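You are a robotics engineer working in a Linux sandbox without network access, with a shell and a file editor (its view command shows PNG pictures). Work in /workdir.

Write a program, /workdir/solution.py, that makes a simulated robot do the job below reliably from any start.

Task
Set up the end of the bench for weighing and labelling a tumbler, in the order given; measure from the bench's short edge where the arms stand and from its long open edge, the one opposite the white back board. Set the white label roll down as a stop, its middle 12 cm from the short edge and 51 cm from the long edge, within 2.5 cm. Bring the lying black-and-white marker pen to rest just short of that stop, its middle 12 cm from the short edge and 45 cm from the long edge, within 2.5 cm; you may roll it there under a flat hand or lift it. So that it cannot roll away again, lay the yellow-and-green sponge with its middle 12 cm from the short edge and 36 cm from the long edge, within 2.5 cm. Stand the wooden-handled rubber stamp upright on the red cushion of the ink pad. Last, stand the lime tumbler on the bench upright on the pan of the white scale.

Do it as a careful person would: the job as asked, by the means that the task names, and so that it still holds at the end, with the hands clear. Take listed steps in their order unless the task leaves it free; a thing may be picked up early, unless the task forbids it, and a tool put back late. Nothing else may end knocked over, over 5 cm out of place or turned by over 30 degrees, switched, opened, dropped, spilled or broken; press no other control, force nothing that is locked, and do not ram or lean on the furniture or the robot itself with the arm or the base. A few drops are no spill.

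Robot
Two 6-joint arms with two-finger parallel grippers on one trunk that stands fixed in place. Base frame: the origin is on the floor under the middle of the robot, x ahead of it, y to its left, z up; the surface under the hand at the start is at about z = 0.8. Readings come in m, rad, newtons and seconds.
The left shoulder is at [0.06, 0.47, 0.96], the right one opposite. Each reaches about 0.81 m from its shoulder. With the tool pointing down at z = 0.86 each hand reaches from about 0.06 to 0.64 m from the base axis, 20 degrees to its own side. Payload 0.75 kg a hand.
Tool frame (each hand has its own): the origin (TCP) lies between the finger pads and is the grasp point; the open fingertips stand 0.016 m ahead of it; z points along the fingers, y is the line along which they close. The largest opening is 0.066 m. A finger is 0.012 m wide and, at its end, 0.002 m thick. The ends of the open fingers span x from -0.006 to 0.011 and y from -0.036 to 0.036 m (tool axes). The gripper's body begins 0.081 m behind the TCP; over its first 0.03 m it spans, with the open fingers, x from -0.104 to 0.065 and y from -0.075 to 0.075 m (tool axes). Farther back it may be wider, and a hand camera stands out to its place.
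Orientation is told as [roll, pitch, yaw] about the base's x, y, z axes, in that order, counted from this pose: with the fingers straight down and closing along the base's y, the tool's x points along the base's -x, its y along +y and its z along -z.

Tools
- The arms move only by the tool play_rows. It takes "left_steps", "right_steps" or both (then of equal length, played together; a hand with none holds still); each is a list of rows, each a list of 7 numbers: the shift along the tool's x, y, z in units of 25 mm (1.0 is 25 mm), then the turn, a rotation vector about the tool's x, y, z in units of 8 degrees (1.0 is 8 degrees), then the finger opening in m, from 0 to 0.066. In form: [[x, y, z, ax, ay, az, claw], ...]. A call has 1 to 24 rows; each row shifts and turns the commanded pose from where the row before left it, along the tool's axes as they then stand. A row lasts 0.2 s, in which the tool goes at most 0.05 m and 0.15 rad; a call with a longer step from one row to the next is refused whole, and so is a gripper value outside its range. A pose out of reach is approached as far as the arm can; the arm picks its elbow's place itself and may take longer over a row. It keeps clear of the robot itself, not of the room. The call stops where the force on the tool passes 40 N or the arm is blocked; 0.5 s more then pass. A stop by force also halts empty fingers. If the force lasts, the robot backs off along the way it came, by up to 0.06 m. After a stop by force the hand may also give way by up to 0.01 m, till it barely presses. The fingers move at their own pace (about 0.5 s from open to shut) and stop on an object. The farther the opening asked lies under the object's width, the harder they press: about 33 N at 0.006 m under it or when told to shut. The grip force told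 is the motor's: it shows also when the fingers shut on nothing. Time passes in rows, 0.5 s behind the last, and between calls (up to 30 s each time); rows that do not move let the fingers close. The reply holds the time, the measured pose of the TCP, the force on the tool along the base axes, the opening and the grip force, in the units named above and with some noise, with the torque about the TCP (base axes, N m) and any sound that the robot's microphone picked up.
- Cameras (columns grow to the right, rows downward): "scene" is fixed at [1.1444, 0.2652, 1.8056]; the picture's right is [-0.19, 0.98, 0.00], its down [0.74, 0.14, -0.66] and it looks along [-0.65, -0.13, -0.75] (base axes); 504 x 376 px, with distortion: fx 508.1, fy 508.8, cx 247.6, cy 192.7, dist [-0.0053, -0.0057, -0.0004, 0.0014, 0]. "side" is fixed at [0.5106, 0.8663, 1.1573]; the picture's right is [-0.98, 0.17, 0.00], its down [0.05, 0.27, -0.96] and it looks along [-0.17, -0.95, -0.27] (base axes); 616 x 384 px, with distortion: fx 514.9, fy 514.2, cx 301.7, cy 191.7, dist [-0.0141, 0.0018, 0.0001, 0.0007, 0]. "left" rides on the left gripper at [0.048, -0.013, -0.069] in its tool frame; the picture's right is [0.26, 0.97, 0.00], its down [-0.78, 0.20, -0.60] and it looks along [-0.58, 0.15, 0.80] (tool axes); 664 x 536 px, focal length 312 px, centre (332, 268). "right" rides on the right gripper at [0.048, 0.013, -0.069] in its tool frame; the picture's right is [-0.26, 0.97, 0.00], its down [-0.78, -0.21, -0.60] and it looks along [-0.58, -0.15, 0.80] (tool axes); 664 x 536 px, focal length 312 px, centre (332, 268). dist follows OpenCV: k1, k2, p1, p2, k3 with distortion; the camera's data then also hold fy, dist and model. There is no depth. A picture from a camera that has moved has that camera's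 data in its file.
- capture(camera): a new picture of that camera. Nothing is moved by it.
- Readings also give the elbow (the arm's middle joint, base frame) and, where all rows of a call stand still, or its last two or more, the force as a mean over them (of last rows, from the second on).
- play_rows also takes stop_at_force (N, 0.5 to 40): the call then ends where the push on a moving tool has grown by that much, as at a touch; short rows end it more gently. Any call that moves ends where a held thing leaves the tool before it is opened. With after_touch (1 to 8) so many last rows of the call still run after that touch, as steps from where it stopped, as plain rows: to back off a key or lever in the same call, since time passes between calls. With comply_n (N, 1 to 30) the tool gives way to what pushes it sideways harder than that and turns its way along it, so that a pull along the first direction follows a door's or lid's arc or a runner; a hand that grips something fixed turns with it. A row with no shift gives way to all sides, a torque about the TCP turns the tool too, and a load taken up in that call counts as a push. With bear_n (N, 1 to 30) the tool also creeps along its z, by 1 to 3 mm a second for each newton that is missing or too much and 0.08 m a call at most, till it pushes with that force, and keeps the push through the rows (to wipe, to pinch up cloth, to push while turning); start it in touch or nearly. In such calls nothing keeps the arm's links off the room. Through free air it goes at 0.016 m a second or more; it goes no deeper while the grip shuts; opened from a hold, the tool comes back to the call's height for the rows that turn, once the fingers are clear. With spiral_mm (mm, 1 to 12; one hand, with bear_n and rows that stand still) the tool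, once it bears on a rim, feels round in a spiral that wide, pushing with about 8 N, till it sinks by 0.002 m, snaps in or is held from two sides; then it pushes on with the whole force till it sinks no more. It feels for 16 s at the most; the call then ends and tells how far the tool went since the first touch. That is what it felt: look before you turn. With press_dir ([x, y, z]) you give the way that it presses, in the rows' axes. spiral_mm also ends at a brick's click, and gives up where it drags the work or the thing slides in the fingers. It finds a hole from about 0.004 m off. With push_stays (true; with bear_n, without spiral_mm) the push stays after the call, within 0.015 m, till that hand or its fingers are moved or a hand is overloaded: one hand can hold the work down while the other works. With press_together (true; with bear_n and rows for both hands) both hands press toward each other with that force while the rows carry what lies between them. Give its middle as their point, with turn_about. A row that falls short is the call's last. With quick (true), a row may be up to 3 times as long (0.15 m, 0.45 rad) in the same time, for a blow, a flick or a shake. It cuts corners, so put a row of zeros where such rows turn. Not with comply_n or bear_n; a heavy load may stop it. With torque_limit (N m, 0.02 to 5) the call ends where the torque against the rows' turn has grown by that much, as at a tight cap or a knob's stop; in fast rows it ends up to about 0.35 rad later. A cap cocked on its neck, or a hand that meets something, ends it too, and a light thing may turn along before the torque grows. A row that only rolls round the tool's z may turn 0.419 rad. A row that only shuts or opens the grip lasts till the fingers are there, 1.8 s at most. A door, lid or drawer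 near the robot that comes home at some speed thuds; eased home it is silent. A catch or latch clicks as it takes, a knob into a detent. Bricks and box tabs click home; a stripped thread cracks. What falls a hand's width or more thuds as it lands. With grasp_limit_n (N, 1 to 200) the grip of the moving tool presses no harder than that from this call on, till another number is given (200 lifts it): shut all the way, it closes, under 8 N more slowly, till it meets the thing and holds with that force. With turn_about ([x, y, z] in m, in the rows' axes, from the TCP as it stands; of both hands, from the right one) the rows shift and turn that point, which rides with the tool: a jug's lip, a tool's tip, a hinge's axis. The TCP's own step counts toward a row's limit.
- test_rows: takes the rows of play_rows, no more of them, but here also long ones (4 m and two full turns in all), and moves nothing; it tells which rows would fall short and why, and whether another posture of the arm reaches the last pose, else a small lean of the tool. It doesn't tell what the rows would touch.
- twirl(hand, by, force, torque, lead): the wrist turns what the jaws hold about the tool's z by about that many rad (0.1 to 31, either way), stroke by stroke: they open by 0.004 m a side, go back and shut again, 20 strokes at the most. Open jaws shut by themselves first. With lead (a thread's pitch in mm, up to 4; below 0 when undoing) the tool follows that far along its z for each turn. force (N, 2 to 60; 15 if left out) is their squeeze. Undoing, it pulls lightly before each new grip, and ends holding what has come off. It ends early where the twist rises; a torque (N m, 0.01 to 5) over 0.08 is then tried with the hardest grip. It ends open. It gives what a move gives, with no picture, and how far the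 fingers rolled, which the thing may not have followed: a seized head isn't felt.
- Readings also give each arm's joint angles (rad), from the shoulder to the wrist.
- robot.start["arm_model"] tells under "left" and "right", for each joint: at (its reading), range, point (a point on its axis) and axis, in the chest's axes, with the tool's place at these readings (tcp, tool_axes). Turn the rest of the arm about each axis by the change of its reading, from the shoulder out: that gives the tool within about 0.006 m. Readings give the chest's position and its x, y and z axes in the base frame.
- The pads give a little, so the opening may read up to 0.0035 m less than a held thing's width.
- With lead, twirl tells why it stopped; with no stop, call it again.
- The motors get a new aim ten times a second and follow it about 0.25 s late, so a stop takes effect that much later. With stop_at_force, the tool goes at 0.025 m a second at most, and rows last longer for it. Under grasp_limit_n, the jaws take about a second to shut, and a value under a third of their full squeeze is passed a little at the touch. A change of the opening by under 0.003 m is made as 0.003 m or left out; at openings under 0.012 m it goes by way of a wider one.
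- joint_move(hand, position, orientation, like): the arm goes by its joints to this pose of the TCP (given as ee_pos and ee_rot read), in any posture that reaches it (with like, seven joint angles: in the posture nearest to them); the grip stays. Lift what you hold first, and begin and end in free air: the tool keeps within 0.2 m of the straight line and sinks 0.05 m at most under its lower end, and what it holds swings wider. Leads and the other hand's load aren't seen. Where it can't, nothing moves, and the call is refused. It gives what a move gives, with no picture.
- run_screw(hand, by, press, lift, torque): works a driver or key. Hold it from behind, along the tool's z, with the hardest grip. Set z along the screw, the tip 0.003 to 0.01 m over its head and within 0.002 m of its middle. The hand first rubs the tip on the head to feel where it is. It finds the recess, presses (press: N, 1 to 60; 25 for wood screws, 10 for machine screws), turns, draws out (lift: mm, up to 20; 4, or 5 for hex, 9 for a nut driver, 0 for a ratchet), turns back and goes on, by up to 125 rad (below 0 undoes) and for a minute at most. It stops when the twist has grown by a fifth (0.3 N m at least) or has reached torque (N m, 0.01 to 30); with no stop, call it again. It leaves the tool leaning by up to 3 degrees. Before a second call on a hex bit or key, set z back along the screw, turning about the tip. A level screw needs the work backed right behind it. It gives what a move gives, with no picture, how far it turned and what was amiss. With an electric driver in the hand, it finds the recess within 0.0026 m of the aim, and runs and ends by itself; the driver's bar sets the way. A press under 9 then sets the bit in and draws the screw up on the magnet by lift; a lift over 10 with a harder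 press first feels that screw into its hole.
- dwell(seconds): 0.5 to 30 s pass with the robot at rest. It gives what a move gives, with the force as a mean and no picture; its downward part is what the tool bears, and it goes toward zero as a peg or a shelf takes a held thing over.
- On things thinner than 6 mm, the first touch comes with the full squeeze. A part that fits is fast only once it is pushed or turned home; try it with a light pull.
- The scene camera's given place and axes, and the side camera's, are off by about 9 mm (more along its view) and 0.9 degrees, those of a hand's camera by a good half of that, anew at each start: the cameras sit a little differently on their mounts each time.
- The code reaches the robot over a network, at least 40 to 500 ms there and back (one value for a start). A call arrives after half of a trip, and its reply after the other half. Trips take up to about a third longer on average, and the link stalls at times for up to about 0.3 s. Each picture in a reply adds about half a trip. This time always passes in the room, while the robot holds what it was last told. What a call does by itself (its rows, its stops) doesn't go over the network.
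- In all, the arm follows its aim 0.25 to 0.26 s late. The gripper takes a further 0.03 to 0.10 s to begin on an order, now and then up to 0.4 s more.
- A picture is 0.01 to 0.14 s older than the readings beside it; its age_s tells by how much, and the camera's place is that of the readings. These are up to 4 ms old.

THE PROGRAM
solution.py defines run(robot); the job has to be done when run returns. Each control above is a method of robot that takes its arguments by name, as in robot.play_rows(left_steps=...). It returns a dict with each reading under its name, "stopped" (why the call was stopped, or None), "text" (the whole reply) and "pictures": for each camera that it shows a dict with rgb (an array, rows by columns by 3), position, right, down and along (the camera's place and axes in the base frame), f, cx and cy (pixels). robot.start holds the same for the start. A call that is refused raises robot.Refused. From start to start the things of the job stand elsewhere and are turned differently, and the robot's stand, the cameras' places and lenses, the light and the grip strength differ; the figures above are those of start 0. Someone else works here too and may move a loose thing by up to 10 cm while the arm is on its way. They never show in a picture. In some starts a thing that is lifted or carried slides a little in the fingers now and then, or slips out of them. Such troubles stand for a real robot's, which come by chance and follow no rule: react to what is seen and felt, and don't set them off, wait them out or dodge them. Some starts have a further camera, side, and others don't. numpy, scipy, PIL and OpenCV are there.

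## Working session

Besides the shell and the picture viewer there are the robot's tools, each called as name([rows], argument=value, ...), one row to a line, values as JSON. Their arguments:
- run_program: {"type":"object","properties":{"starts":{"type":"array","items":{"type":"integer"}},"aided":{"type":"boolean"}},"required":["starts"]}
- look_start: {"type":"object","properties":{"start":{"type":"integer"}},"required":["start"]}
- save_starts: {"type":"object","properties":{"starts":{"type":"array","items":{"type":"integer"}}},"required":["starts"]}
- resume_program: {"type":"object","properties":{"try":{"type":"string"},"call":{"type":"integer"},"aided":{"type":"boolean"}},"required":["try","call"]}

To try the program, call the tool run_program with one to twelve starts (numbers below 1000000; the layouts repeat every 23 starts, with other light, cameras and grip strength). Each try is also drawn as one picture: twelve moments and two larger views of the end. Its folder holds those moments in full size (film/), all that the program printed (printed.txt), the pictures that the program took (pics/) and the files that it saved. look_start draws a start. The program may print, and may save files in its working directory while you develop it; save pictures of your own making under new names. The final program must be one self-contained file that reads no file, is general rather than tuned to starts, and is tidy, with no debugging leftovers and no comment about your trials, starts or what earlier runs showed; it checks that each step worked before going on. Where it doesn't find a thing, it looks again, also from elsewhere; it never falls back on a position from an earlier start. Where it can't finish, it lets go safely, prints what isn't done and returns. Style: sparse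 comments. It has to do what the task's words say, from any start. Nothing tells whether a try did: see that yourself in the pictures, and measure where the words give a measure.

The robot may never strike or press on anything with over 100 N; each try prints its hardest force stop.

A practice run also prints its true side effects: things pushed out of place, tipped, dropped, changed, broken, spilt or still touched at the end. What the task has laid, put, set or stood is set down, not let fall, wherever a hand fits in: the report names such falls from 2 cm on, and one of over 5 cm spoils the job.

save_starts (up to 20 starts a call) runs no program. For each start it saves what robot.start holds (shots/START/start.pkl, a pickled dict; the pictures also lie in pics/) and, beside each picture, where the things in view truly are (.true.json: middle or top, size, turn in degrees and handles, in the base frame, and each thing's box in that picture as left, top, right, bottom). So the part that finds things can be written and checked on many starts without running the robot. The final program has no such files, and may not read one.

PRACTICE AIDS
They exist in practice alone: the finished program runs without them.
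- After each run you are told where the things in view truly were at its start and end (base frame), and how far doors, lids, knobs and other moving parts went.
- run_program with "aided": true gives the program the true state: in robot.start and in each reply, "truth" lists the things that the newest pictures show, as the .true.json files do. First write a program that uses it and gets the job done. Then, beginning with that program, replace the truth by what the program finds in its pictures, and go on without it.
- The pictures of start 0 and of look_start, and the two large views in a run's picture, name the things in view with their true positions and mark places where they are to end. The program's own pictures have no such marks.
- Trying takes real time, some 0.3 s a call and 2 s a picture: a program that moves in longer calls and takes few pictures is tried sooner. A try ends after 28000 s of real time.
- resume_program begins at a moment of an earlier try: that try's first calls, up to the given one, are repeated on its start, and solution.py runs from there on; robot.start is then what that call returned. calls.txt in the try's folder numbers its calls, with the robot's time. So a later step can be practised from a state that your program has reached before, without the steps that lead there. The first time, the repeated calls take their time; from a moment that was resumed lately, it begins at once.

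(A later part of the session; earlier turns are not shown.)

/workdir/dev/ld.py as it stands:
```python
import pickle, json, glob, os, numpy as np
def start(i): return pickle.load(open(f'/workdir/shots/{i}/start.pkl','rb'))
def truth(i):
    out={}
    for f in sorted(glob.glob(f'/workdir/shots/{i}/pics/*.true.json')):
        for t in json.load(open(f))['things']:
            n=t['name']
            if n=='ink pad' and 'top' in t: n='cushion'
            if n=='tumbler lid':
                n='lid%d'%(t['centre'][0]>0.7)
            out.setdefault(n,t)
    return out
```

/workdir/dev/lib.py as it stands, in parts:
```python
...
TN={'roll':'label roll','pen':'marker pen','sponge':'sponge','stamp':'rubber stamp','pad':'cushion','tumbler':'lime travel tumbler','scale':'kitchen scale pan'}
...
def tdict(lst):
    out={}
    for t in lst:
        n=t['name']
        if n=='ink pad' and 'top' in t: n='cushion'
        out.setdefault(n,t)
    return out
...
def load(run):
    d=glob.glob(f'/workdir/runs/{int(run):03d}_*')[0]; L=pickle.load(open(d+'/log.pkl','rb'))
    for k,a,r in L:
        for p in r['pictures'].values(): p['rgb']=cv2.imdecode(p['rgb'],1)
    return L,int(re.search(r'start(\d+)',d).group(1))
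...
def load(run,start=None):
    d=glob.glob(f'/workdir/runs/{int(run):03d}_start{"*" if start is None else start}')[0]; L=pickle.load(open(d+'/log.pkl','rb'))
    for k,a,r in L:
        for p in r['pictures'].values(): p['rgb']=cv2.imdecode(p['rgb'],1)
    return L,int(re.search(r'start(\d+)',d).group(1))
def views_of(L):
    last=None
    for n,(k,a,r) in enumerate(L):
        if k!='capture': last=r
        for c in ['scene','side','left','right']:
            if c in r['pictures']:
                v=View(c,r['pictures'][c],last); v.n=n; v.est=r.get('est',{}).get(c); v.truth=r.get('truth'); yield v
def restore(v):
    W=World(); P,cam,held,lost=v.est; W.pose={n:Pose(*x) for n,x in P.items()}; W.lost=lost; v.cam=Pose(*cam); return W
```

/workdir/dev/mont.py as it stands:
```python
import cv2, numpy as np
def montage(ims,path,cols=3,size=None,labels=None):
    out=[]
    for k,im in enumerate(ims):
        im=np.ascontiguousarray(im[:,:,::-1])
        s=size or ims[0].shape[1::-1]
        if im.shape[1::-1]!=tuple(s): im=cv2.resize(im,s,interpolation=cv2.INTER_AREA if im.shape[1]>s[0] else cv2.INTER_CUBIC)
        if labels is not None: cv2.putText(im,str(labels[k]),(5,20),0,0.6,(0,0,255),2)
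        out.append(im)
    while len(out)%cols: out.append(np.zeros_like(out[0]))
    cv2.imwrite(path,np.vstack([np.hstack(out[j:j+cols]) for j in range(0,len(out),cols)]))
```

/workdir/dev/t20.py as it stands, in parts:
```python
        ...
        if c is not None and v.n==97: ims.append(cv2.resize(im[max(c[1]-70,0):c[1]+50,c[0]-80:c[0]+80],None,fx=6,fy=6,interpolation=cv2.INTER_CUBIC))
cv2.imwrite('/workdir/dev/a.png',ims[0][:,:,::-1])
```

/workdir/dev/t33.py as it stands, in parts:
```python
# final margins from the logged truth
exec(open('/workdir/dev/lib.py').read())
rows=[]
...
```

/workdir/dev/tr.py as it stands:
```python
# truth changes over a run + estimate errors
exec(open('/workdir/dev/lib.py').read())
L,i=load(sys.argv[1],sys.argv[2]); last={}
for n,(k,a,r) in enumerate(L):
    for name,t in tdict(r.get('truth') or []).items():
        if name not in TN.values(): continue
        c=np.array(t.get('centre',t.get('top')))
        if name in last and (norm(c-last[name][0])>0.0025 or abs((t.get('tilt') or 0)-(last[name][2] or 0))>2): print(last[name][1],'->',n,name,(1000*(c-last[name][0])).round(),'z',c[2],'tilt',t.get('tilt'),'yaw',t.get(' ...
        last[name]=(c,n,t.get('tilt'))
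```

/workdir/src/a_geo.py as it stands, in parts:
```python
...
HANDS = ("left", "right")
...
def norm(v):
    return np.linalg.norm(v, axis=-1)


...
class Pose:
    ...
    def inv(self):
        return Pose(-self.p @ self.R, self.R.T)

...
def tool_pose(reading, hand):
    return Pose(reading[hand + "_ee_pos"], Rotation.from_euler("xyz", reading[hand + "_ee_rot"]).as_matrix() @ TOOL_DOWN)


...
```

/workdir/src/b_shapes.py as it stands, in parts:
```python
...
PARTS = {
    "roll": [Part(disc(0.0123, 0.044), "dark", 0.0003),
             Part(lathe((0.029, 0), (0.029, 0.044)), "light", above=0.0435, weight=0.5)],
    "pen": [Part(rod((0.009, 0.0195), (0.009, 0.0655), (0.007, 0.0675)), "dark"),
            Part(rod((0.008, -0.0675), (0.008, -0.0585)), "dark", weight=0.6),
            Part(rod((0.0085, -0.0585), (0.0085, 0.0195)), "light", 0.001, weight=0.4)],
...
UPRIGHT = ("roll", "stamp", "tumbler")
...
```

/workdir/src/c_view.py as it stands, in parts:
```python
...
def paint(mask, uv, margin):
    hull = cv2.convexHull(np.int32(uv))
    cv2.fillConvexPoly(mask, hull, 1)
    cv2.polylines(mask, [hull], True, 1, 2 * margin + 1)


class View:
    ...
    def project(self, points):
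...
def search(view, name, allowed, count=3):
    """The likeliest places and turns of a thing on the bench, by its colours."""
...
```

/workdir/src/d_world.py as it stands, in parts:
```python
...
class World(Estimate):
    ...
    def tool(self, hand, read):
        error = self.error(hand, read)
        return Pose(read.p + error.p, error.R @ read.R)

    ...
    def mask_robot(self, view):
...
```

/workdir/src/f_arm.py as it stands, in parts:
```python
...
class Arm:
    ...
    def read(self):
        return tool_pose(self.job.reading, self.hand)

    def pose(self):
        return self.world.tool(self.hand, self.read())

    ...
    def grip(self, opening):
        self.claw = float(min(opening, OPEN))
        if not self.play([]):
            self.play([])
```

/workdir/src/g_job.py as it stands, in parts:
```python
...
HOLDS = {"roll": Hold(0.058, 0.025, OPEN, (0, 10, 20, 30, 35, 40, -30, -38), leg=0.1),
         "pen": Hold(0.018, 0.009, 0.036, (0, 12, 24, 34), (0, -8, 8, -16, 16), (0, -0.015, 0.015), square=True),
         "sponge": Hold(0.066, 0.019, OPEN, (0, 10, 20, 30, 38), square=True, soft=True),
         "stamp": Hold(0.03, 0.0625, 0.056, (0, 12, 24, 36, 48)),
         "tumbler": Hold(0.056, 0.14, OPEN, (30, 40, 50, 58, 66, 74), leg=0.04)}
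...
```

run_program(starts=[83,84,85,86,87,88,89,91], aided=true)

```text
start 83: the program ran to its end; ended at 263 s after 144 calls; force stops 0; side effects: none; picture: runs/028_start83/film.png
truly, at the start (base frame, m): label roll middle [0.396, -0.11, 0.822], turned 42.0 degrees; marker pen middle [0.411, -0.037, 0.809], turned 0.0 degrees; sponge middle [0.445, 0.208, 0.816]; rubber stamp middle [0.448, -0.256, 0.839], turned 82.0 degrees; ink pad top [0.622, -0.213, 0.814], turned -162.0 degrees; lime travel tumbler middle [0.498, -0.096, 0.897], turned 167.0 degrees; kitchen scale pan top [0.646, -0.048, 0.818], turned 180.0 degrees; tumbler lid middle [0.498, -0.096, 0.985], turned 167.0 degrees; kitchen scale tare button middle [0.591, 0.056, 0.819], slid to -0.0 (shut 0.0, open 0.002); kitchen scale middle [0.646, -0.03, 0.809], turned 180.0 degrees; ink pad middle [0.634, -0.247, 0.808], turned -162.0 degrees
truly, at the end (base frame, m): label roll middle [0.35, -0.152, 0.822], turned 41.0 degrees; marker pen middle [0.35, -0.089, 0.809], turned 0.0 degrees; sponge middle [0.35, -0.005, 0.816]; rubber stamp middle [0.624, -0.213, 0.853], turned 21.0 degrees; ink pad top [0.622, -0.213, 0.814], turned -162.0 degrees; lime travel tumbler middle [0.624, -0.046, 0.915], turned -177.0 degrees; kitchen scale pan top [0.646, -0.048, 0.818], turned 180.0 degrees
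truly, parts that move: kitchen scale tare button slides from 0 (shut) to 2 (open) mm: -0 at the start, -0 to -0 on the way, -0 at the end; top drawer unit drawer slides from 0 (shut) to 455 (open) mm: 0 at the start, 0 to 0 on the way, 0 at the end; right counter flask box lid turns from 0 (shut) to 170 (open) degrees: -0 at the start, -0 to -0 on the way, -0 at the end
All five things are in place.
calls 144 pictures 47 cpu 32

start 84: the program ran to its end; ended at 286 s after 147 calls; force stops 0; side effects: none; picture: runs/028_start84/film.png
truly, at the start (base frame, m): label roll middle [0.297, -0.159, 0.822], turned -171.0 degrees; marker pen middle [0.35, 0.241, 0.809], turned 0.0 degrees; sponge middle [0.361, 0.344, 0.816]; rubber stamp middle [0.44, 0.049, 0.839], turned -4.0 degrees; ink pad top [0.633, -0.063, 0.814], turned -21.0 degrees; lime travel tumbler middle [0.348, 0.151, 0.897], turned -122.0 degrees; kitchen scale pan top [0.605, 0.163, 0.818], turned 180.0 degrees; tumbler lid middle [0.348, 0.151, 0.985], turned -122.0 degrees; ink pad middle [0.646, -0.029, 0.808], turned -21.0 degrees; kitchen scale tare button middle [0.55, 0.267, 0.819], slid to -0.0 (shut 0.0, open 0.002); kitchen scale middle [0.605, 0.181, 0.809], turned 180.0 degrees; tumbler lid middle [0.78, -0.089, 0.985], turned 180.0 degrees
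truly, at the end (base frame, m): label roll middle [0.352, -0.107, 0.822], turned -171.0 degrees; marker pen middle [0.35, -0.05, 0.809], turned 0.0 degrees; sponge middle [0.342, 0.039, 0.816]; rubber stamp middle [0.639, -0.065, 0.853], turned -11.0 degrees; ink pad top [0.633, -0.063, 0.814], turned -21.0 degrees; lime travel tumbler middle [0.605, 0.161, 0.915], turned -122.0 degrees; kitchen scale pan top [0.605, 0.163, 0.818], turned 180.0 degrees; tumbler lid middle [0.605, 0.161, 1.003], turned -122.0 degrees; kitchen scale tare button middle [0.55, 0.267, 0.819], slid to -0.0 (shut 0.0, open 0.002)
truly, parts that move: kitchen scale tare button slides from 0 (shut) to 2 (open) mm: -0 at the start, -0 to -0 on the way, -0 at the end; right counter flask box lid turns from 0 (shut) to 170 (open) degrees: -0 at the start, -0 to -0 on the way, -0 at the end; middle counter flask box lid turns from 0 (shut) to 170 (open) degrees: -0 at the start, -0 to -0 on the way, -0 at the end
All five things are in place.
calls 147 pictures 50 cpu 34

start 85: the program ran to its end; ended at 281 s after 139 calls; force stops 0; side effects: none; picture: runs/028_start85/film.png
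truly, at the start (base frame, m): label roll middle [0.418, -0.2, 0.822], turned -135.0 degrees; marker pen middle [0.365, 0.101, 0.809], turned 0.0 degrees; sponge middle [0.434, 0.207, 0.816]; rubber stamp middle [0.441, -0.284, 0.839], turned -174.0 degrees; ink pad top [0.605, -0.26, 0.814], turned -173.0 degrees; lime travel tumbler middle [0.493, -0.058, 0.897], turned -79.0 degrees; kitchen scale pan top [0.628, -0.048, 0.818], turned -180.0 degrees; tumbler lid middle [0.493, -0.058, 0.985], turned -79.0 degrees; kitchen scale tare button middle [0.573, 0.056, 0.819], slid to -0.0 (shut 0.0, open 0.002); ink pad middle [0.609, -0.295, 0.808], turned -173.0 degrees; kitchen scale middle [0.628, -0.03, 0.809], turned -180.0 degrees
truly, at the end (base frame, m): label roll middle [0.351, -0.153, 0.822], turned -135.0 degrees; bench top top [0.95, -0.14, 0.8], turned -90.0 degrees; marker pen middle [0.35, -0.103, 0.809], turned -14.0 degrees; sponge middle [0.348, -0.011, 0.816]; rubber stamp middle [0.611, -0.26, 0.853], turned -171.0 degrees; ink pad top [0.605, -0.26, 0.814], turned -173.0 degrees; lime travel tumbler middle [0.632, -0.051, 0.915], turned -59.0 degrees; kitchen scale pan top [0.628, -0.048, 0.818], turned -180.0 degrees
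truly, parts that move: kitchen scale tare button slides from 0 (shut) to 2 (open) mm: -0 at the start, -0 to -0 on the way, -0 at the end; top drawer unit drawer slides from 0 (shut) to 455 (open) mm: 0 at the start, 0 to 0 on the way, 0 at the end; right counter flask box lid turns from 0 (shut) to 170 (open) degrees: -0 at the start, -0 to -0 on the way, -0 at the end
All five things are in place.
calls 139 pictures 48 cpu 33

start 86: the program ran to its end; ended at 287 s after 154 calls; force stops 0; side effects: none; picture: runs/028_start86/film.png
truly, at the start (base frame, m): label roll middle [0.386, -0.399, 0.822], turned -23.0 degrees; bench top top [0.95, -0.24, 0.8], turned -90.0 degrees; marker pen middle [0.391, -0.11, 0.809], turned 0.0 degrees; sponge middle [0.509, 0.079, 0.816]; rubber stamp middle [0.482, -0.326, 0.839], turned -1.0 degrees; ink pad top [0.744, -0.402, 0.814], turned 24.0 degrees; lime travel tumbler middle [0.549, -0.177, 0.897], turned -69.0 degrees; kitchen scale pan top [0.686, -0.148, 0.818], turned 180.0 degrees; tumbler lid middle [0.549, -0.177, 0.985], turned -69.0 degrees; kitchen scale tare button middle [0.631, -0.044, 0.819], slid to -0.0 (shut 0.0, open 0.002); kitchen scale middle [0.686, -0.13, 0.809], turned 180.0 degrees
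truly, at the end (base frame, m): label roll middle [0.354, -0.263, 0.822], turned -22.0 degrees; bench top top [0.95, -0.24, 0.8], turned -90.0 degrees; marker pen middle [0.353, -0.199, 0.809], turned 0.0 degrees; sponge middle [0.35, -0.109, 0.816]; rubber stamp middle [0.746, -0.402, 0.853], turned 24.0 degrees; ink pad top [0.744, -0.402, 0.814], turned 24.0 degrees; lime travel tumbler middle [0.687, -0.146, 0.915], turned -49.0 degrees; kitchen scale pan top [0.686, -0.148, 0.818], turned 180.0 degrees
truly, parts that move: kitchen scale tare button slides from 0 (shut) to 2 (open) mm: -0 at the start, -0 to -0 on the way, -0 at the end; top drawer unit drawer slides from 0 (shut) to 455 (open) mm: 0 at the start, 0 to 0 on the way, 0 at the end; right counter flask box lid turns from 0 (shut) to 170 (open) degrees: -0 at the start, -0 to -0 on the way, -0 at the end
135   REFUGE False [51.3, 3.2, -9.5, 0.2, -0.1, -0.9]
All five things are in place.
calls 154 pictures 50 cpu 34

start 87: the program ran to its end; ended at 399 s after 195 calls; force stops 0; side effects: none; picture: runs/028_start87/film.png
truly, at the start (base frame, m): label roll middle [0.466, -0.399, 0.822], turned 115.0 degrees; marker pen middle [0.497, 0.021, 0.809], turned 0.0 degrees; sponge middle [0.497, 0.153, 0.816]; rubber stamp middle [0.488, -0.298, 0.839], turned -179.0 degrees; ink pad top [0.651, -0.287, 0.814], turned -78.0 degrees; lime travel tumbler middle [0.513, -0.126, 0.897], turned -147.0 degrees; kitchen scale pan top [0.676, -0.098, 0.818], turned -180.0 degrees; tumbler lid middle [0.513, -0.126, 0.985], turned -147.0 degrees; kitchen scale tare button middle [0.621, 0.006, 0.819], slid to -0.0 (shut 0.0, open 0.002); kitchen scale middle [0.676, -0.08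, 0.809], turned -180.0 degrees; ink pad middle [0.686, -0.28, 0.808], turned -78.0 degrees
truly, at the end (base frame, m): label roll middle [0.353, -0.208, 0.822], turned 156.0 degrees; marker pen middle [0.349, -0.149, 0.809], turned -6.0 degrees; sponge middle [0.349, -0.055, 0.816]; rubber stamp middle [0.651, -0.287, 0.853], turned 102.0 degrees; ink pad top [0.651, -0.287, 0.814], turned -78.0 degrees; lime travel tumbler middle [0.662, -0.112, 0.915], turned -82.0 degrees; kitchen scale pan top [0.676, -0.098, 0.818], turned -180.0 degrees
truly, parts that move: kitchen scale tare button slides from 0 (shut) to 2 (open) mm: -0 at the start, -0 to -0 on the way, -0 at the end; top drawer unit drawer slides from 0 (shut) to 455 (open) mm: 0 at the start, 0 to 0 on the way, 0 at the end; right counter flask box lid turns from 0 (shut) to 170 (open) degrees: -0 at the start, -0 to -0 on the way, -0 at the end
127   REFUGE True [-15.0, -0.0, -26.2, 0.0, 0.2, 0.0]
155   REFUGE True [-0.0, -0.0, -24.3, 0.2, -0.1, 0.0]
All five things are in place.
calls 195 pictures 65 cpu 47

start 88: the program ran to its end; ended at 284 s after 154 calls; force stops 0; side effects: none; picture: runs/028_start88/film.png
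truly, at the start (base frame, m): label roll middle [0.347, -0.288, 0.822], turned -71.0 degrees; bench top top [0.95, -0.19, 0.8], turned -90.0 degrees; marker pen middle [0.488, 0.051, 0.809], turned 0.0 degrees; sponge middle [0.488, 0.179, 0.816]; rubber stamp middle [0.516, -0.211, 0.839], turned -89.0 degrees; ink pad top [0.631, -0.332, 0.814], turned 106.0 degrees; lime travel tumbler middle [0.523, -0.087, 0.897], turned 0.0 degrees; kitchen scale pan top [0.655, -0.098, 0.818], turned -180.0 degrees; tumbler lid middle [0.523, -0.087, 0.985], turned 0.0 degrees; kitchen scale tare button middle [0.6, 0.006, 0.819], slid to -0.0 (shut 0.0, open 0.002)
truly, at the end (base frame, m): label roll middle [0.351, -0.202, 0.822], turned -70.0 degrees; bench top top [0.95, -0.19, 0.8], turned -90.0 degrees; marker pen middle [0.351, -0.145, 0.809], turned -13.0 degrees; sponge middle [0.348, -0.055, 0.816]; rubber stamp middle [0.636, -0.332, 0.853], turned -83.0 degrees; ink pad top [0.631, -0.332, 0.814], turned 106.0 degrees; lime travel tumbler middle [0.656, -0.098, 0.915], turned 24.0 degrees; kitchen scale pan top [0.655, -0.098, 0.818], turned 180.0 degrees
truly, parts that move: kitchen scale tare button slides from 0 (shut) to 2 (open) mm: -0 at the start, -0 to -0 on the way, -0 at the end; top drawer unit drawer slides from 0 (shut) to 455 (open) mm: 0 at the start, 0 to 0 on the way, 0 at the end; right counter flask box lid turns from 0 (shut) to 170 (open) degrees: -0 at the start, -0 to -0 on the way, -0 at the end
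115   REFUGE True [0.0, 0.0, -1.5, -0.1, 0.3, 0.0]
All five things are in place.
calls 154 pictures 53 cpu 37

start 89: the program ran to its end; ended at 316 s after 162 calls; force stops 0; side effects: none; picture: runs/028_start89/film.png
truly, at the start (base frame, m): label roll middle [0.286, -0.36, 0.822], turned 137.0 degrees; bench top top [0.95, -0.24, 0.8], turned -90.0 degrees; marker pen middle [0.371, -0.085, 0.809], turned 0.0 degrees; sponge middle [0.446, 0.043, 0.816]; rubber stamp middle [0.521, -0.407, 0.839], turned -78.0 degrees; ink pad top [0.661, -0.352, 0.814], turned -103.0 degrees; lime travel tumbler middle [0.47, -0.187, 0.897], turned 129.0 degrees; kitchen scale pan top [0.694, -0.148, 0.818], turned -180.0 degrees; tumbler lid middle [0.47, -0.187, 0.985], turned 129.0 degrees; kitchen scale tare button middle [0.639, -0.044, 0.819], slid to -0.0 (shut 0.0, open 0.002)
truly, at the end (base frame, m): label roll middle [0.352, -0.252, 0.822], turned 138.0 degrees; bench top top [0.95, -0.24, 0.8], turned -90.0 degrees; marker pen middle [0.354, -0.186, 0.809], turned 1.0 degrees; sponge middle [0.349, -0.107, 0.816]; rubber stamp middle [0.666, -0.348, 0.853], turned 70.0 degrees; ink pad top [0.661, -0.352, 0.814], turned -103.0 degrees; lime travel tumbler middle [0.681, -0.161, 0.915], turned 149.0 degrees; kitchen scale pan top [0.694, -0.148, 0.818], turned 180.0 degrees
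truly, parts that move: kitchen scale tare button slides from 0 (shut) to 2 (open) mm: -0 at the start, -0 to -0 on the way, -0 at the end; top drawer unit drawer slides from 0 (shut) to 455 (open) mm: 0 at the start, 0 to 0 on the way, 0 at the end; right counter flask box lid turns from 0 (shut) to 170 (open) degrees: -0 at the start, -0 to -0 on the way, -0 at the end
 97   REFUGE True [-0.0, -0.0, -24.8, 0.7, 4.0, 0.0]
All five things are in place.
calls 162 pictures 55 cpu 36

start 91: the program ran to its end; ended at 356 s after 170 calls; force stops 0; side effects: none; picture: runs/028_start91/film.png
truly, at the start (base frame, m): label roll middle [0.347, -0.281, 0.822], turned 158.0 degrees; bench top top [1.0, -0.14, 0.8], turned -90.0 degrees; marker pen middle [0.366, -0.02, 0.809], turned 0.0 degrees; sponge middle [0.407, 0.105, 0.816]; rubber stamp middle [0.447, -0.285, 0.839], turned 62.0 degrees; ink pad top [0.621, -0.303, 0.814], turned -102.0 degrees; lime travel tumbler middle [0.521, 0.022, 0.897], turned -5.0 degrees; kitchen scale pan top [0.655, -0.082, 0.818], turned 180.0 degrees; tumbler lid middle [0.521, 0.022, 0.985], turned -5.0 degrees; kitchen scale tare button middle [0.6, 0.022, 0.819], slid to -0.0 (shut 0.0, open 0.002); ink pad middle [0.657, -0.31, 0.808], turned -102.0 degrees; kitchen scale middle [0.655, -0.064, 0.809], turned 180.0 degrees
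truly, at the end (base frame, m): label roll middle [0.401, -0.158, 0.822], turned 158.0 degrees; bench top top [1.0, -0.14, 0.8], turned -90.0 degrees; marker pen middle [0.403, -0.09, 0.809], turned 0.0 degrees; sponge middle [0.401, -0.007, 0.816]; rubber stamp middle [0.624, -0.302, 0.853], turned 78.0 degrees; ink pad top [0.622, -0.303, 0.814], turned -102.0 degrees; lime travel tumbler middle [0.64, -0.095, 0.915], turned 15.0 degrees; kitchen scale pan top [0.655, -0.082, 0.818], turned 180.0 degrees
truly, parts that move: kitchen scale tare button slides from 0 (shut) to 2 (open) mm: -0 at the start, -0 to -0 on the way, -0 at the end; top drawer unit drawer slides from 0 (shut) to 455 (open) mm: 0 at the start, 0 to 0 on the way, 0 at the end; right counter flask box lid turns from 0 (shut) to 170 (open) degrees: -0 at the start, -0 to -0 on the way, -0 at the end
 16 MISHAP something has moved
123   REFUGE True [0.0, -0.0, -30.4, -4.7, 4.6, -0.0]
All five things are in place.
calls 170 pictures 59 cpu 42
```

```bash
cd /workdir && export OMP_NUM_THREADS=1 OPENBLAS_NUM_THREADS=1 && for s in 86 87 88 89 91; do echo "== $s"; grep -B1 REFUGE runs/028_start$s/notes.txt | grep -v "^--" | cut -c1-90; done; for s in 87 88 91; do echo == $s; python dev/tr.py 28 $s | grep tumbler | awk '$1>110' | cut -c1-8,27-80 | head -14; done
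```

```text
== 86
135   held 0.053 24.2 [5.5, -0.3, 5.9] [-0.1, -0.1, 0.0]
135   REFUGE False [51.3, 3.2, -9.5, 0.2, -0.1, -0.9]
== 87
127   held 0.0555 33.1 [5.7, 0.1, 5.7] [0.2, -0.1, -0.2]
127   REFUGE True [-15.0, -0.0, -26.2, 0.0, 0.2, 0.0]
155   held 0.0549 32.8 [5.5, -0.1, 5.9] [0.2, -0.2, -0.3]
155   REFUGE True [-0.0, -0.0, -24.3, 0.2, -0.1, 0.0]
== 88
115   held 0.0546 21.2 [18.8, 0.2, 16.2] [0.2, -0.4, -0.2]
115   REFUGE True [0.0, 0.0, -1.5, -0.1, 0.3, 0.0]
== 89
 97   held 0.0298 33.1 [-0.1, -0.2, 0.9] [-4.8, -3.8, -3.3]
 97   REFUGE True [-0.0, -0.0, -24.8, 0.7, 4.0, 0.0]
== 91
123   held 0.053 25.7 [3.5, -0.2, 1.4] [-0.4, -6.6, 0.6]
123   REFUGE True [0.0, -0.0, -30.4, -4.7, 4.6, -0.0]
== 87
121 -> 1bler [-1.  0. 24.] z 0.921 tilt 1 yaw -146.0
123 -> 1bler [22. 11. 11.] z 0.932 tilt 0 yaw -132.0
125 -> 1bler [43.  4. -2.] z 0.93 tilt 0 yaw -127.0
127 -> 1bler [ 0. -1.  7.] z 0.937 tilt 0 yaw -127.0
128 -> 1bler [-35.   1.   3.] z 0.94 tilt 0 yaw -125.0
130 -> 1bler [20.  3. -6.] z 0.934 tilt 0 yaw -127.0
133 -> 1bler [  1.  -3. -18.] z 0.916 tilt 0 yaw -127.0
134 -> 1bler [  0.  -3. -19.] z 0.897 tilt 0 yaw -127.0
135 -> 1bler [0. 3. 0.] z 0.897 tilt 0 yaw -127.0
151 -> 1bler [ 0.  0. 22.] z 0.919 tilt 0 yaw -127.0
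153 -> 1bler [-29.   0.   9.] z 0.929 tilt 0 yaw -110.0
155 -> 1bler [  0.  -2. -11.] z 0.918 tilt 0 yaw -110.0
156 -> 1bler [ 0.  3. -4.] z 0.914 tilt 0 yaw -109.0
157 -> 1bler [  0.  -2. -14.] z 0.9 tilt 0 yaw -110.0
== 88
131 -> 1bler [-1.  0. 20.] z 0.917 tilt 0 yaw 3.0
133 -> 1bler [ 4.  0. 18.] z 0.935 tilt 0 yaw 22.0
135 -> 1bler [45. -1. -5.] z 0.93 tilt 1 yaw 24.0
137 -> 1bler [48. -3.  2.] z 0.932 tilt 1 yaw 24.0
139 -> 1bler [36. -5.  0.] z 0.932 tilt 1 yaw 24.0
142 -> 1bler [ 0. -2. -7.] z 0.925 tilt 0 yaw 24.0
143 -> 1bler [ 0.  0. -9.] z 0.916 tilt 0 yaw 24.0
== 91
119 -> 1bler [ 0.  0. 19.] z 0.916 tilt 1 yaw -5.0
121 -> 1bler [-12. -32.  15.] z 0.931 tilt 1 yaw 2.0
124 -> 1bler [7. 8. 2.] z 0.933 tilt 7 yaw 2.0
127 -> 1bler [  1.   1. -18.] z 0.915 tilt 7 yaw 2.0
128 -> 1bler [-1. -1. -5.] z 0.91 tilt 7 yaw 2.0
129 -> 1bler [  1.   1. -11.] z 0.899 tilt 6 yaw 2.0
131 -> 1bler [-2. -6. -1.] z 0.898 tilt 3 yaw 2.0
132 -> 1bler [-6. -1. -1.] z 0.897 tilt 0 yaw 2.0
146 -> 1bler [ 0. -1. 20.] z 0.917 tilt 1 yaw 2.0
148 -> 1bler [ -7. -31.  16.] z 0.933 tilt 0 yaw 19.0
150 -> 1bler [ 34. -26.   1.] z 0.934 tilt 0 yaw 20.0
152 -> 1bler [ 39. -16.  -1.] z 0.933 tilt 0 yaw 18.0
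154 -> 1bler [ 66. -17.   0.] z 0.933 tilt 1 yaw 15.0
157 -> 1bler [-2. -1. -4.] z 0.929 tilt 0 yaw 15.0
```

```bash
cd /workdir && export OMP_NUM_THREADS=1 OPENBLAS_NUM_THREADS=1 && for x in "91 117 126" "87 120 127" "86 128 135"; do set -- $x; awk -v a=$2 -v b=$3 '$1>=a && $1<=b' runs/028_start$1/notes.txt | grep "load\|held\|gripped" | cut -c1-80; echo; done; python - <<'EOF'
exec(open('/workdir/dev/lib.py').read())
ims=[]
for st,ns in ((91,(121,123)),(87,(125,127))):
    L,i=load(28,st)
    for v in views_of(L):
        if v.n in ns:
            im=np.uint8(np.clip(v.im*150,0,255)); im=cv2.resize(im,(480,388)); cv2.putText(im,f'{st} {v.n} {v.name}',(5,20),0,0.7,(255,0,0),2); ims.append(im)
cv2.imwrite('/workdir/dev/a.png',np.hstack(ims)[:,:,::-1])
EOF
```

```text
119   gripped 0.053 25.6 [-1.0206, 0.22, 0.025, 0.0175, -0.0761, -2.4995]
121   load 1.0493 0.7143 0.4667 0.9883 0.0401
121   held 0.053 25.9 [-0.6, 0.0, 0.8] [-0.0, -0.2, 0.0]
123   load 0.9996 0.7692 0.4333 1.0 2.146
123   held 0.053 25.7 [3.5, -0.2, 1.4] [-0.4, -6.6, 0.6]

121   gripped 0.0555 32.6 [0.014, -1.1165, 1.1486, 1.0446, -4.0449, -2.0378]
123   load 1.104 0.9 0.3333 1.0 0.0511
123   held 0.0555 33.0 [-0.4, 0.1, 0.4] [0.2, -0.2, -0.3]
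125   load 0.9483 0.7 0.3333 1.0 0.0026
125   held 0.0555 33.4 [-0.4, 0.1, 0.5] [0.2, -0.1, -0.2]
127   load 0.9715 0.75 0.3333 1.0 0.0004
127   held 0.0555 33.1 [5.7, 0.1, 5.7] [0.2, -0.1, -0.2]

129   load 1.0701 0.9375 0.2667 1.0 0.0887
129   held 0.053 23.9 [-0.6, -0.3, 0.7] [-0.1, 0.1, 0.0]
131   load 0.9375 0.75 0.2667 1.0 0.0011
131   held 0.053 24.2 [-0.6, -0.3, 0.7] [-0.1, -0.0, 0.1]
133   load 0.9823 0.8125 0.2667 1.0 0.0015
133   held 0.053 24.1 [-0.7, -0.4, 0.8] [-0.1, 0.0, 0.1]
135   load 1.011 0.875 0.2667 1.0 0.006
135   held 0.053 24.2 [5.5, -0.3, 5.9] [-0.1, -0.1, 0.0]
```

View /workdir/dev/a.png

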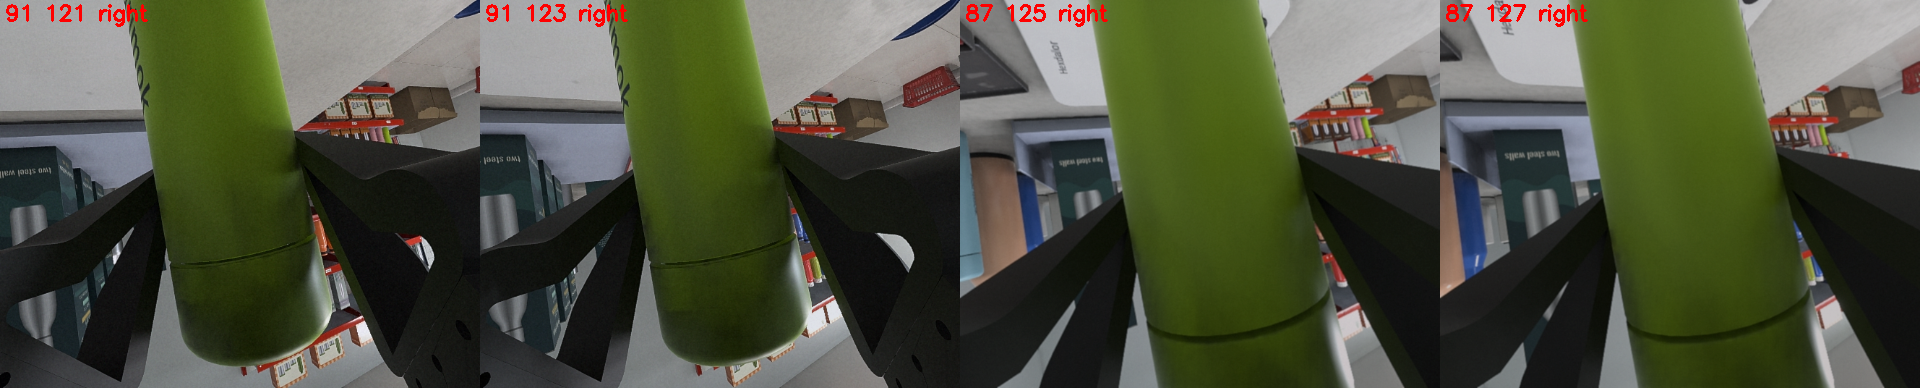

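```bash
cd /workdir && export OMP_NUM_THREADS=1 OPENBLAS_NUM_THREADS=1 && cat > dev/t34.py <<'EOF'
exec(open('/workdir/dev/lib.py').read())
def detail(v):
    g=np.log(v.im[:,:,1]+0.05); return cv2.GaussianBlur(g,(0,0),1.5)-cv2.GaussianBlur(g,(0,0),4)
out=[]
for run in sys.argv[2:]:
  for d in sorted(glob.glob(f'/workdir/runs/{int(run):03d}_*')):
    st=re.search(r'start(\d+)',d).group(1); L,i=load(run,st); N={int(l.split()[0]):l for l in open(d+'/notes.txt') if ' held ' in l}
    prev=None; mounts={}; cur=None; ref=None
    for v in views_of(L):
        if v.name not in HANDS: continue
        mounts.setdefault(v.name,tool_pose(v.reading,v.name).inv()*v.given)
        if v.est is None: continue
        W=restore(v); held=v.est[2]; e=W.pose[v.name]; r=tool_pose(v.reading,v.name); v.tool=Pose(r.p+e.p,e.R@r.R)
        if not held: prev=W; cur=None; continue
        if held not in UPRIGHT: continue
        if cur!=held:
            k=v.n-1
            while abs(L[k][2].get(v.name+'_ee_pos',[0,0,9])[2]-r.p[2])<0.008 or L[k][0]=='capture': k-=1
            r0=tool_pose(L[k][2],v.name); e0=prev.pose[v.name]
            cur=held; grip=Pose(r0.p+e0.p,e0.R@r0.R).inv()*prev.pose[held]; grip.p[1]-=grip([0,0,HOLDS[held].height])[1]; ref=None
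        W.mask_robot(v); m=np.zeros_like(v.blocked)
        for part in PARTS[held]:
            uv,dep=v.project((v.tool*grip)(part.points)); paint(m,uv[dep>0.01],0)
        m=cv2.erode(m&(1-v.blocked),np.ones((21,21),np.uint8))>0
        D=detail(v); T=tdict(v.truth or []).get(TN[held])
        rel=None if T is None else (v.tool.inv()(T['centre']),T.get('tilt'))
        if ref is not None:
            diff=np.abs(D-ref[0])[m]
            mv=np.nan if rel is None or ref[1] is None else 1000*norm(rel[0]-ref[1][0])
            out.append((held,run,st,v.n,round(float((diff>0.05).mean()*100),2),round(float((diff>0.1).mean()*100),2),round(mv,1),N.get(v.n,'').split(' ',4)[-1].strip()[-48:]))
        ref=D,rel
pickle.dump(out,open(sys.argv[1],'wb'))
EOF
(python dev/t34.py dev/o1.pkl 22 23 & python dev/t34.py dev/o2.pkl 27 28; wait); python - <<'EOF'
import pickle,numpy as np
O=pickle.load(open('/workdir/dev/o1.pkl','rb'))+pickle.load(open('/workdir/dev/o2.pkl','rb'))
for n in('roll','stamp','tumbler'):
    R=sorted([o for o in O if o[0]==n],key=lambda o:-o[4]); print(n,len(R),np.percentile([o[4] for o in R],[50,75,90,95]),np.percentile([o[5] for o in R],[50,75,90,95]))
    for o in R[:6]: print('  ',*o[1:])
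for o in O:
    if o[1:4] in(('28','91',123),('28','87',127),('28','87',155),('28','86',135),('23','62',102),('27','80',124),('22','54',127)): print('*',*o)
EOF
```

```text
roll 76 [3.35   4.5575 5.995  6.645 ] [0.395  0.9125 1.4    1.635 ]
   27 76 22 7.16 2.38 2.0  0.0569 28.0 [-0.3, 0.1, -0.5] [-0.1, -0.3, 0.0]
   28 91 29 7.07 2.47 1.2 ld 0.0564 25.9 [0.1, 0.2, -1.0] [0.3, 0.1, -0.0]
   28 84 25 6.83 1.37 1.0 eld 0.057 22.8 [0.3, 0.2, -0.9] [0.2, -0.2, 0.0]
   27 77 24 6.66 1.56 0.8  0.0568 23.7 [-0.1, 0.3, -0.1] [-0.4, -0.0, 0.0]
   27 71 23 6.64 1.98 0.7 ld 0.0564 30.6 [0.7, 0.1, -0.2] [0.1, -2.4, 0.1]
   23 59 22 6.59 1.61 2.1 d 0.0566 29.1 [-0.0, 0.2, -0.1] [0.8, -1.7, 0.6]
stamp 42 [ 5.17    8.2525  9.977  11.463 ] [0.61   1.58   2.452  3.0035]
   23 60 115 19.41 6.7 3.0 0.0296 25.3 [-0.2, 0.4, -2.6] [3.8, -3.5, -0.9]
   22 26 124 13.05 3.03 2.2 0.0288 19.5 [1.1, 0.3, -3.8] [-3.2, -3.5, 0.2]
   23 64 112 11.5 2.5 1.7 0.0288 23.7 [3.1, 0.6, -3.5] [-2.6, -3.4, 0.1]
   27 76 104 10.76 2.01 3.5 0.0296 27.8 [0.4, 0.3, -1.8] [0.7, -2.4, 0.4]
   27 82 168 10.03 1.39 5.8 0.029 32.2 [0.4, 0.4, -2.3] [-0.0, -2.1, 1.5]
   27 77 105 9.5 2.13 11.5 0.03 23.4 [0.3, 0.4, -1.3] [-0.8, -0.1, -0.3]
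tumbler 170 [0.275  0.78   1.403  1.7875] [0.01  0.07  0.19  0.281]
   27 73 136 9.67 6.32 1.4 0.0542 30.4 [2.4, 0.3, 0.3] [-0.2, -2.3, 0.0]
   23 60 135 4.04 1.34 1.7 0.0532 22.3 [0.1, -0.2, -0.1] [-0.1, -0.8, 0.1]
   23 63 139 3.05 0.33 2.1 0.0531 25.7 [0.1, -0.2, -0.4] [0.2, -0.6, -0.2]
   27 71 130 2.58 0.39 1.5 0.0534 31.0 [-1.0, -0.3, -0.2] [-0.0, -0.5, 0.0]
   28 91 150 2.07 0.2 2.5 0.0554 26.2 [0.3, 0.1, 0.3] [0.2, -0.5, -0.1]
   22 26 143 2.01 0.29 1.0 0.0532 21.2 [-0.7, -0.2, 0.4] [0.1, -0.8, -0.1]
* stamp 23 62 102 0.37 0.0 2.8 0.0278 32.2 [1.6, 0.8, -5.8] [2.2, -1.8, 3.6]
* tumbler 27 80 124 1.4 0.21 2.1 0.0556 28.2 [8.8, 0.2, 6.6] [0.5, -1.3, -0.5]
* tumbler 28 86 135 0.01 0.0 0.7 0.053 24.2 [5.5, -0.3, 5.9] [-0.1, -0.1, 0.0]
* tumbler 28 87 127 0.39 0.07 0.7 0.0555 33.1 [5.7, 0.1, 5.7] [0.2, -0.1, -0.2]
* tumbler 28 87 155 0.28 0.02 3.2 0.0549 32.8 [5.5, -0.1, 5.9] [0.2, -0.2, -0.3]
* tumbler 28 91 123 1.57 0.12 0.7 0.053 25.7 [3.5, -0.2, 1.4] [-0.4, -6.6, 0.6]
```

```bash
cd /workdir && ls && wc -l src/*.py && cat dev/build.py && cat dev/mk.sh
```

```text
dev
pics
runs
shots
solution.py
src
start0
  107 src/a_geo.py
   96 src/b_shapes.py
  190 src/c_view.py
  498 src/d_world.py
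  172 src/e_plan.py
  118 src/f_arm.py
  261 src/g_job.py
  302 src/h_job.py
 1744 total
import glob,sys,re
s=''.join(open(f).read().rstrip('\n')+'\n\n\n' for f in sorted(glob.glob('/workdir/src/*.py'))).rstrip('\n')+'\n'
if 'final' in sys.argv: s=re.sub(r'(?m)^ *note\(.*\n','',s)
else: s+=open('/workdir/dev/debug.py').read()
compile(s,'solution.py','exec')
open('/workdir/solution.py','w').write(s); print(s.count('\n'),'lines')
#!/bin/bash
# debug build plus an experiment that replaces _run
python /workdir/dev/build.py >/dev/null; cat "$1" >> /workdir/solution.py
```

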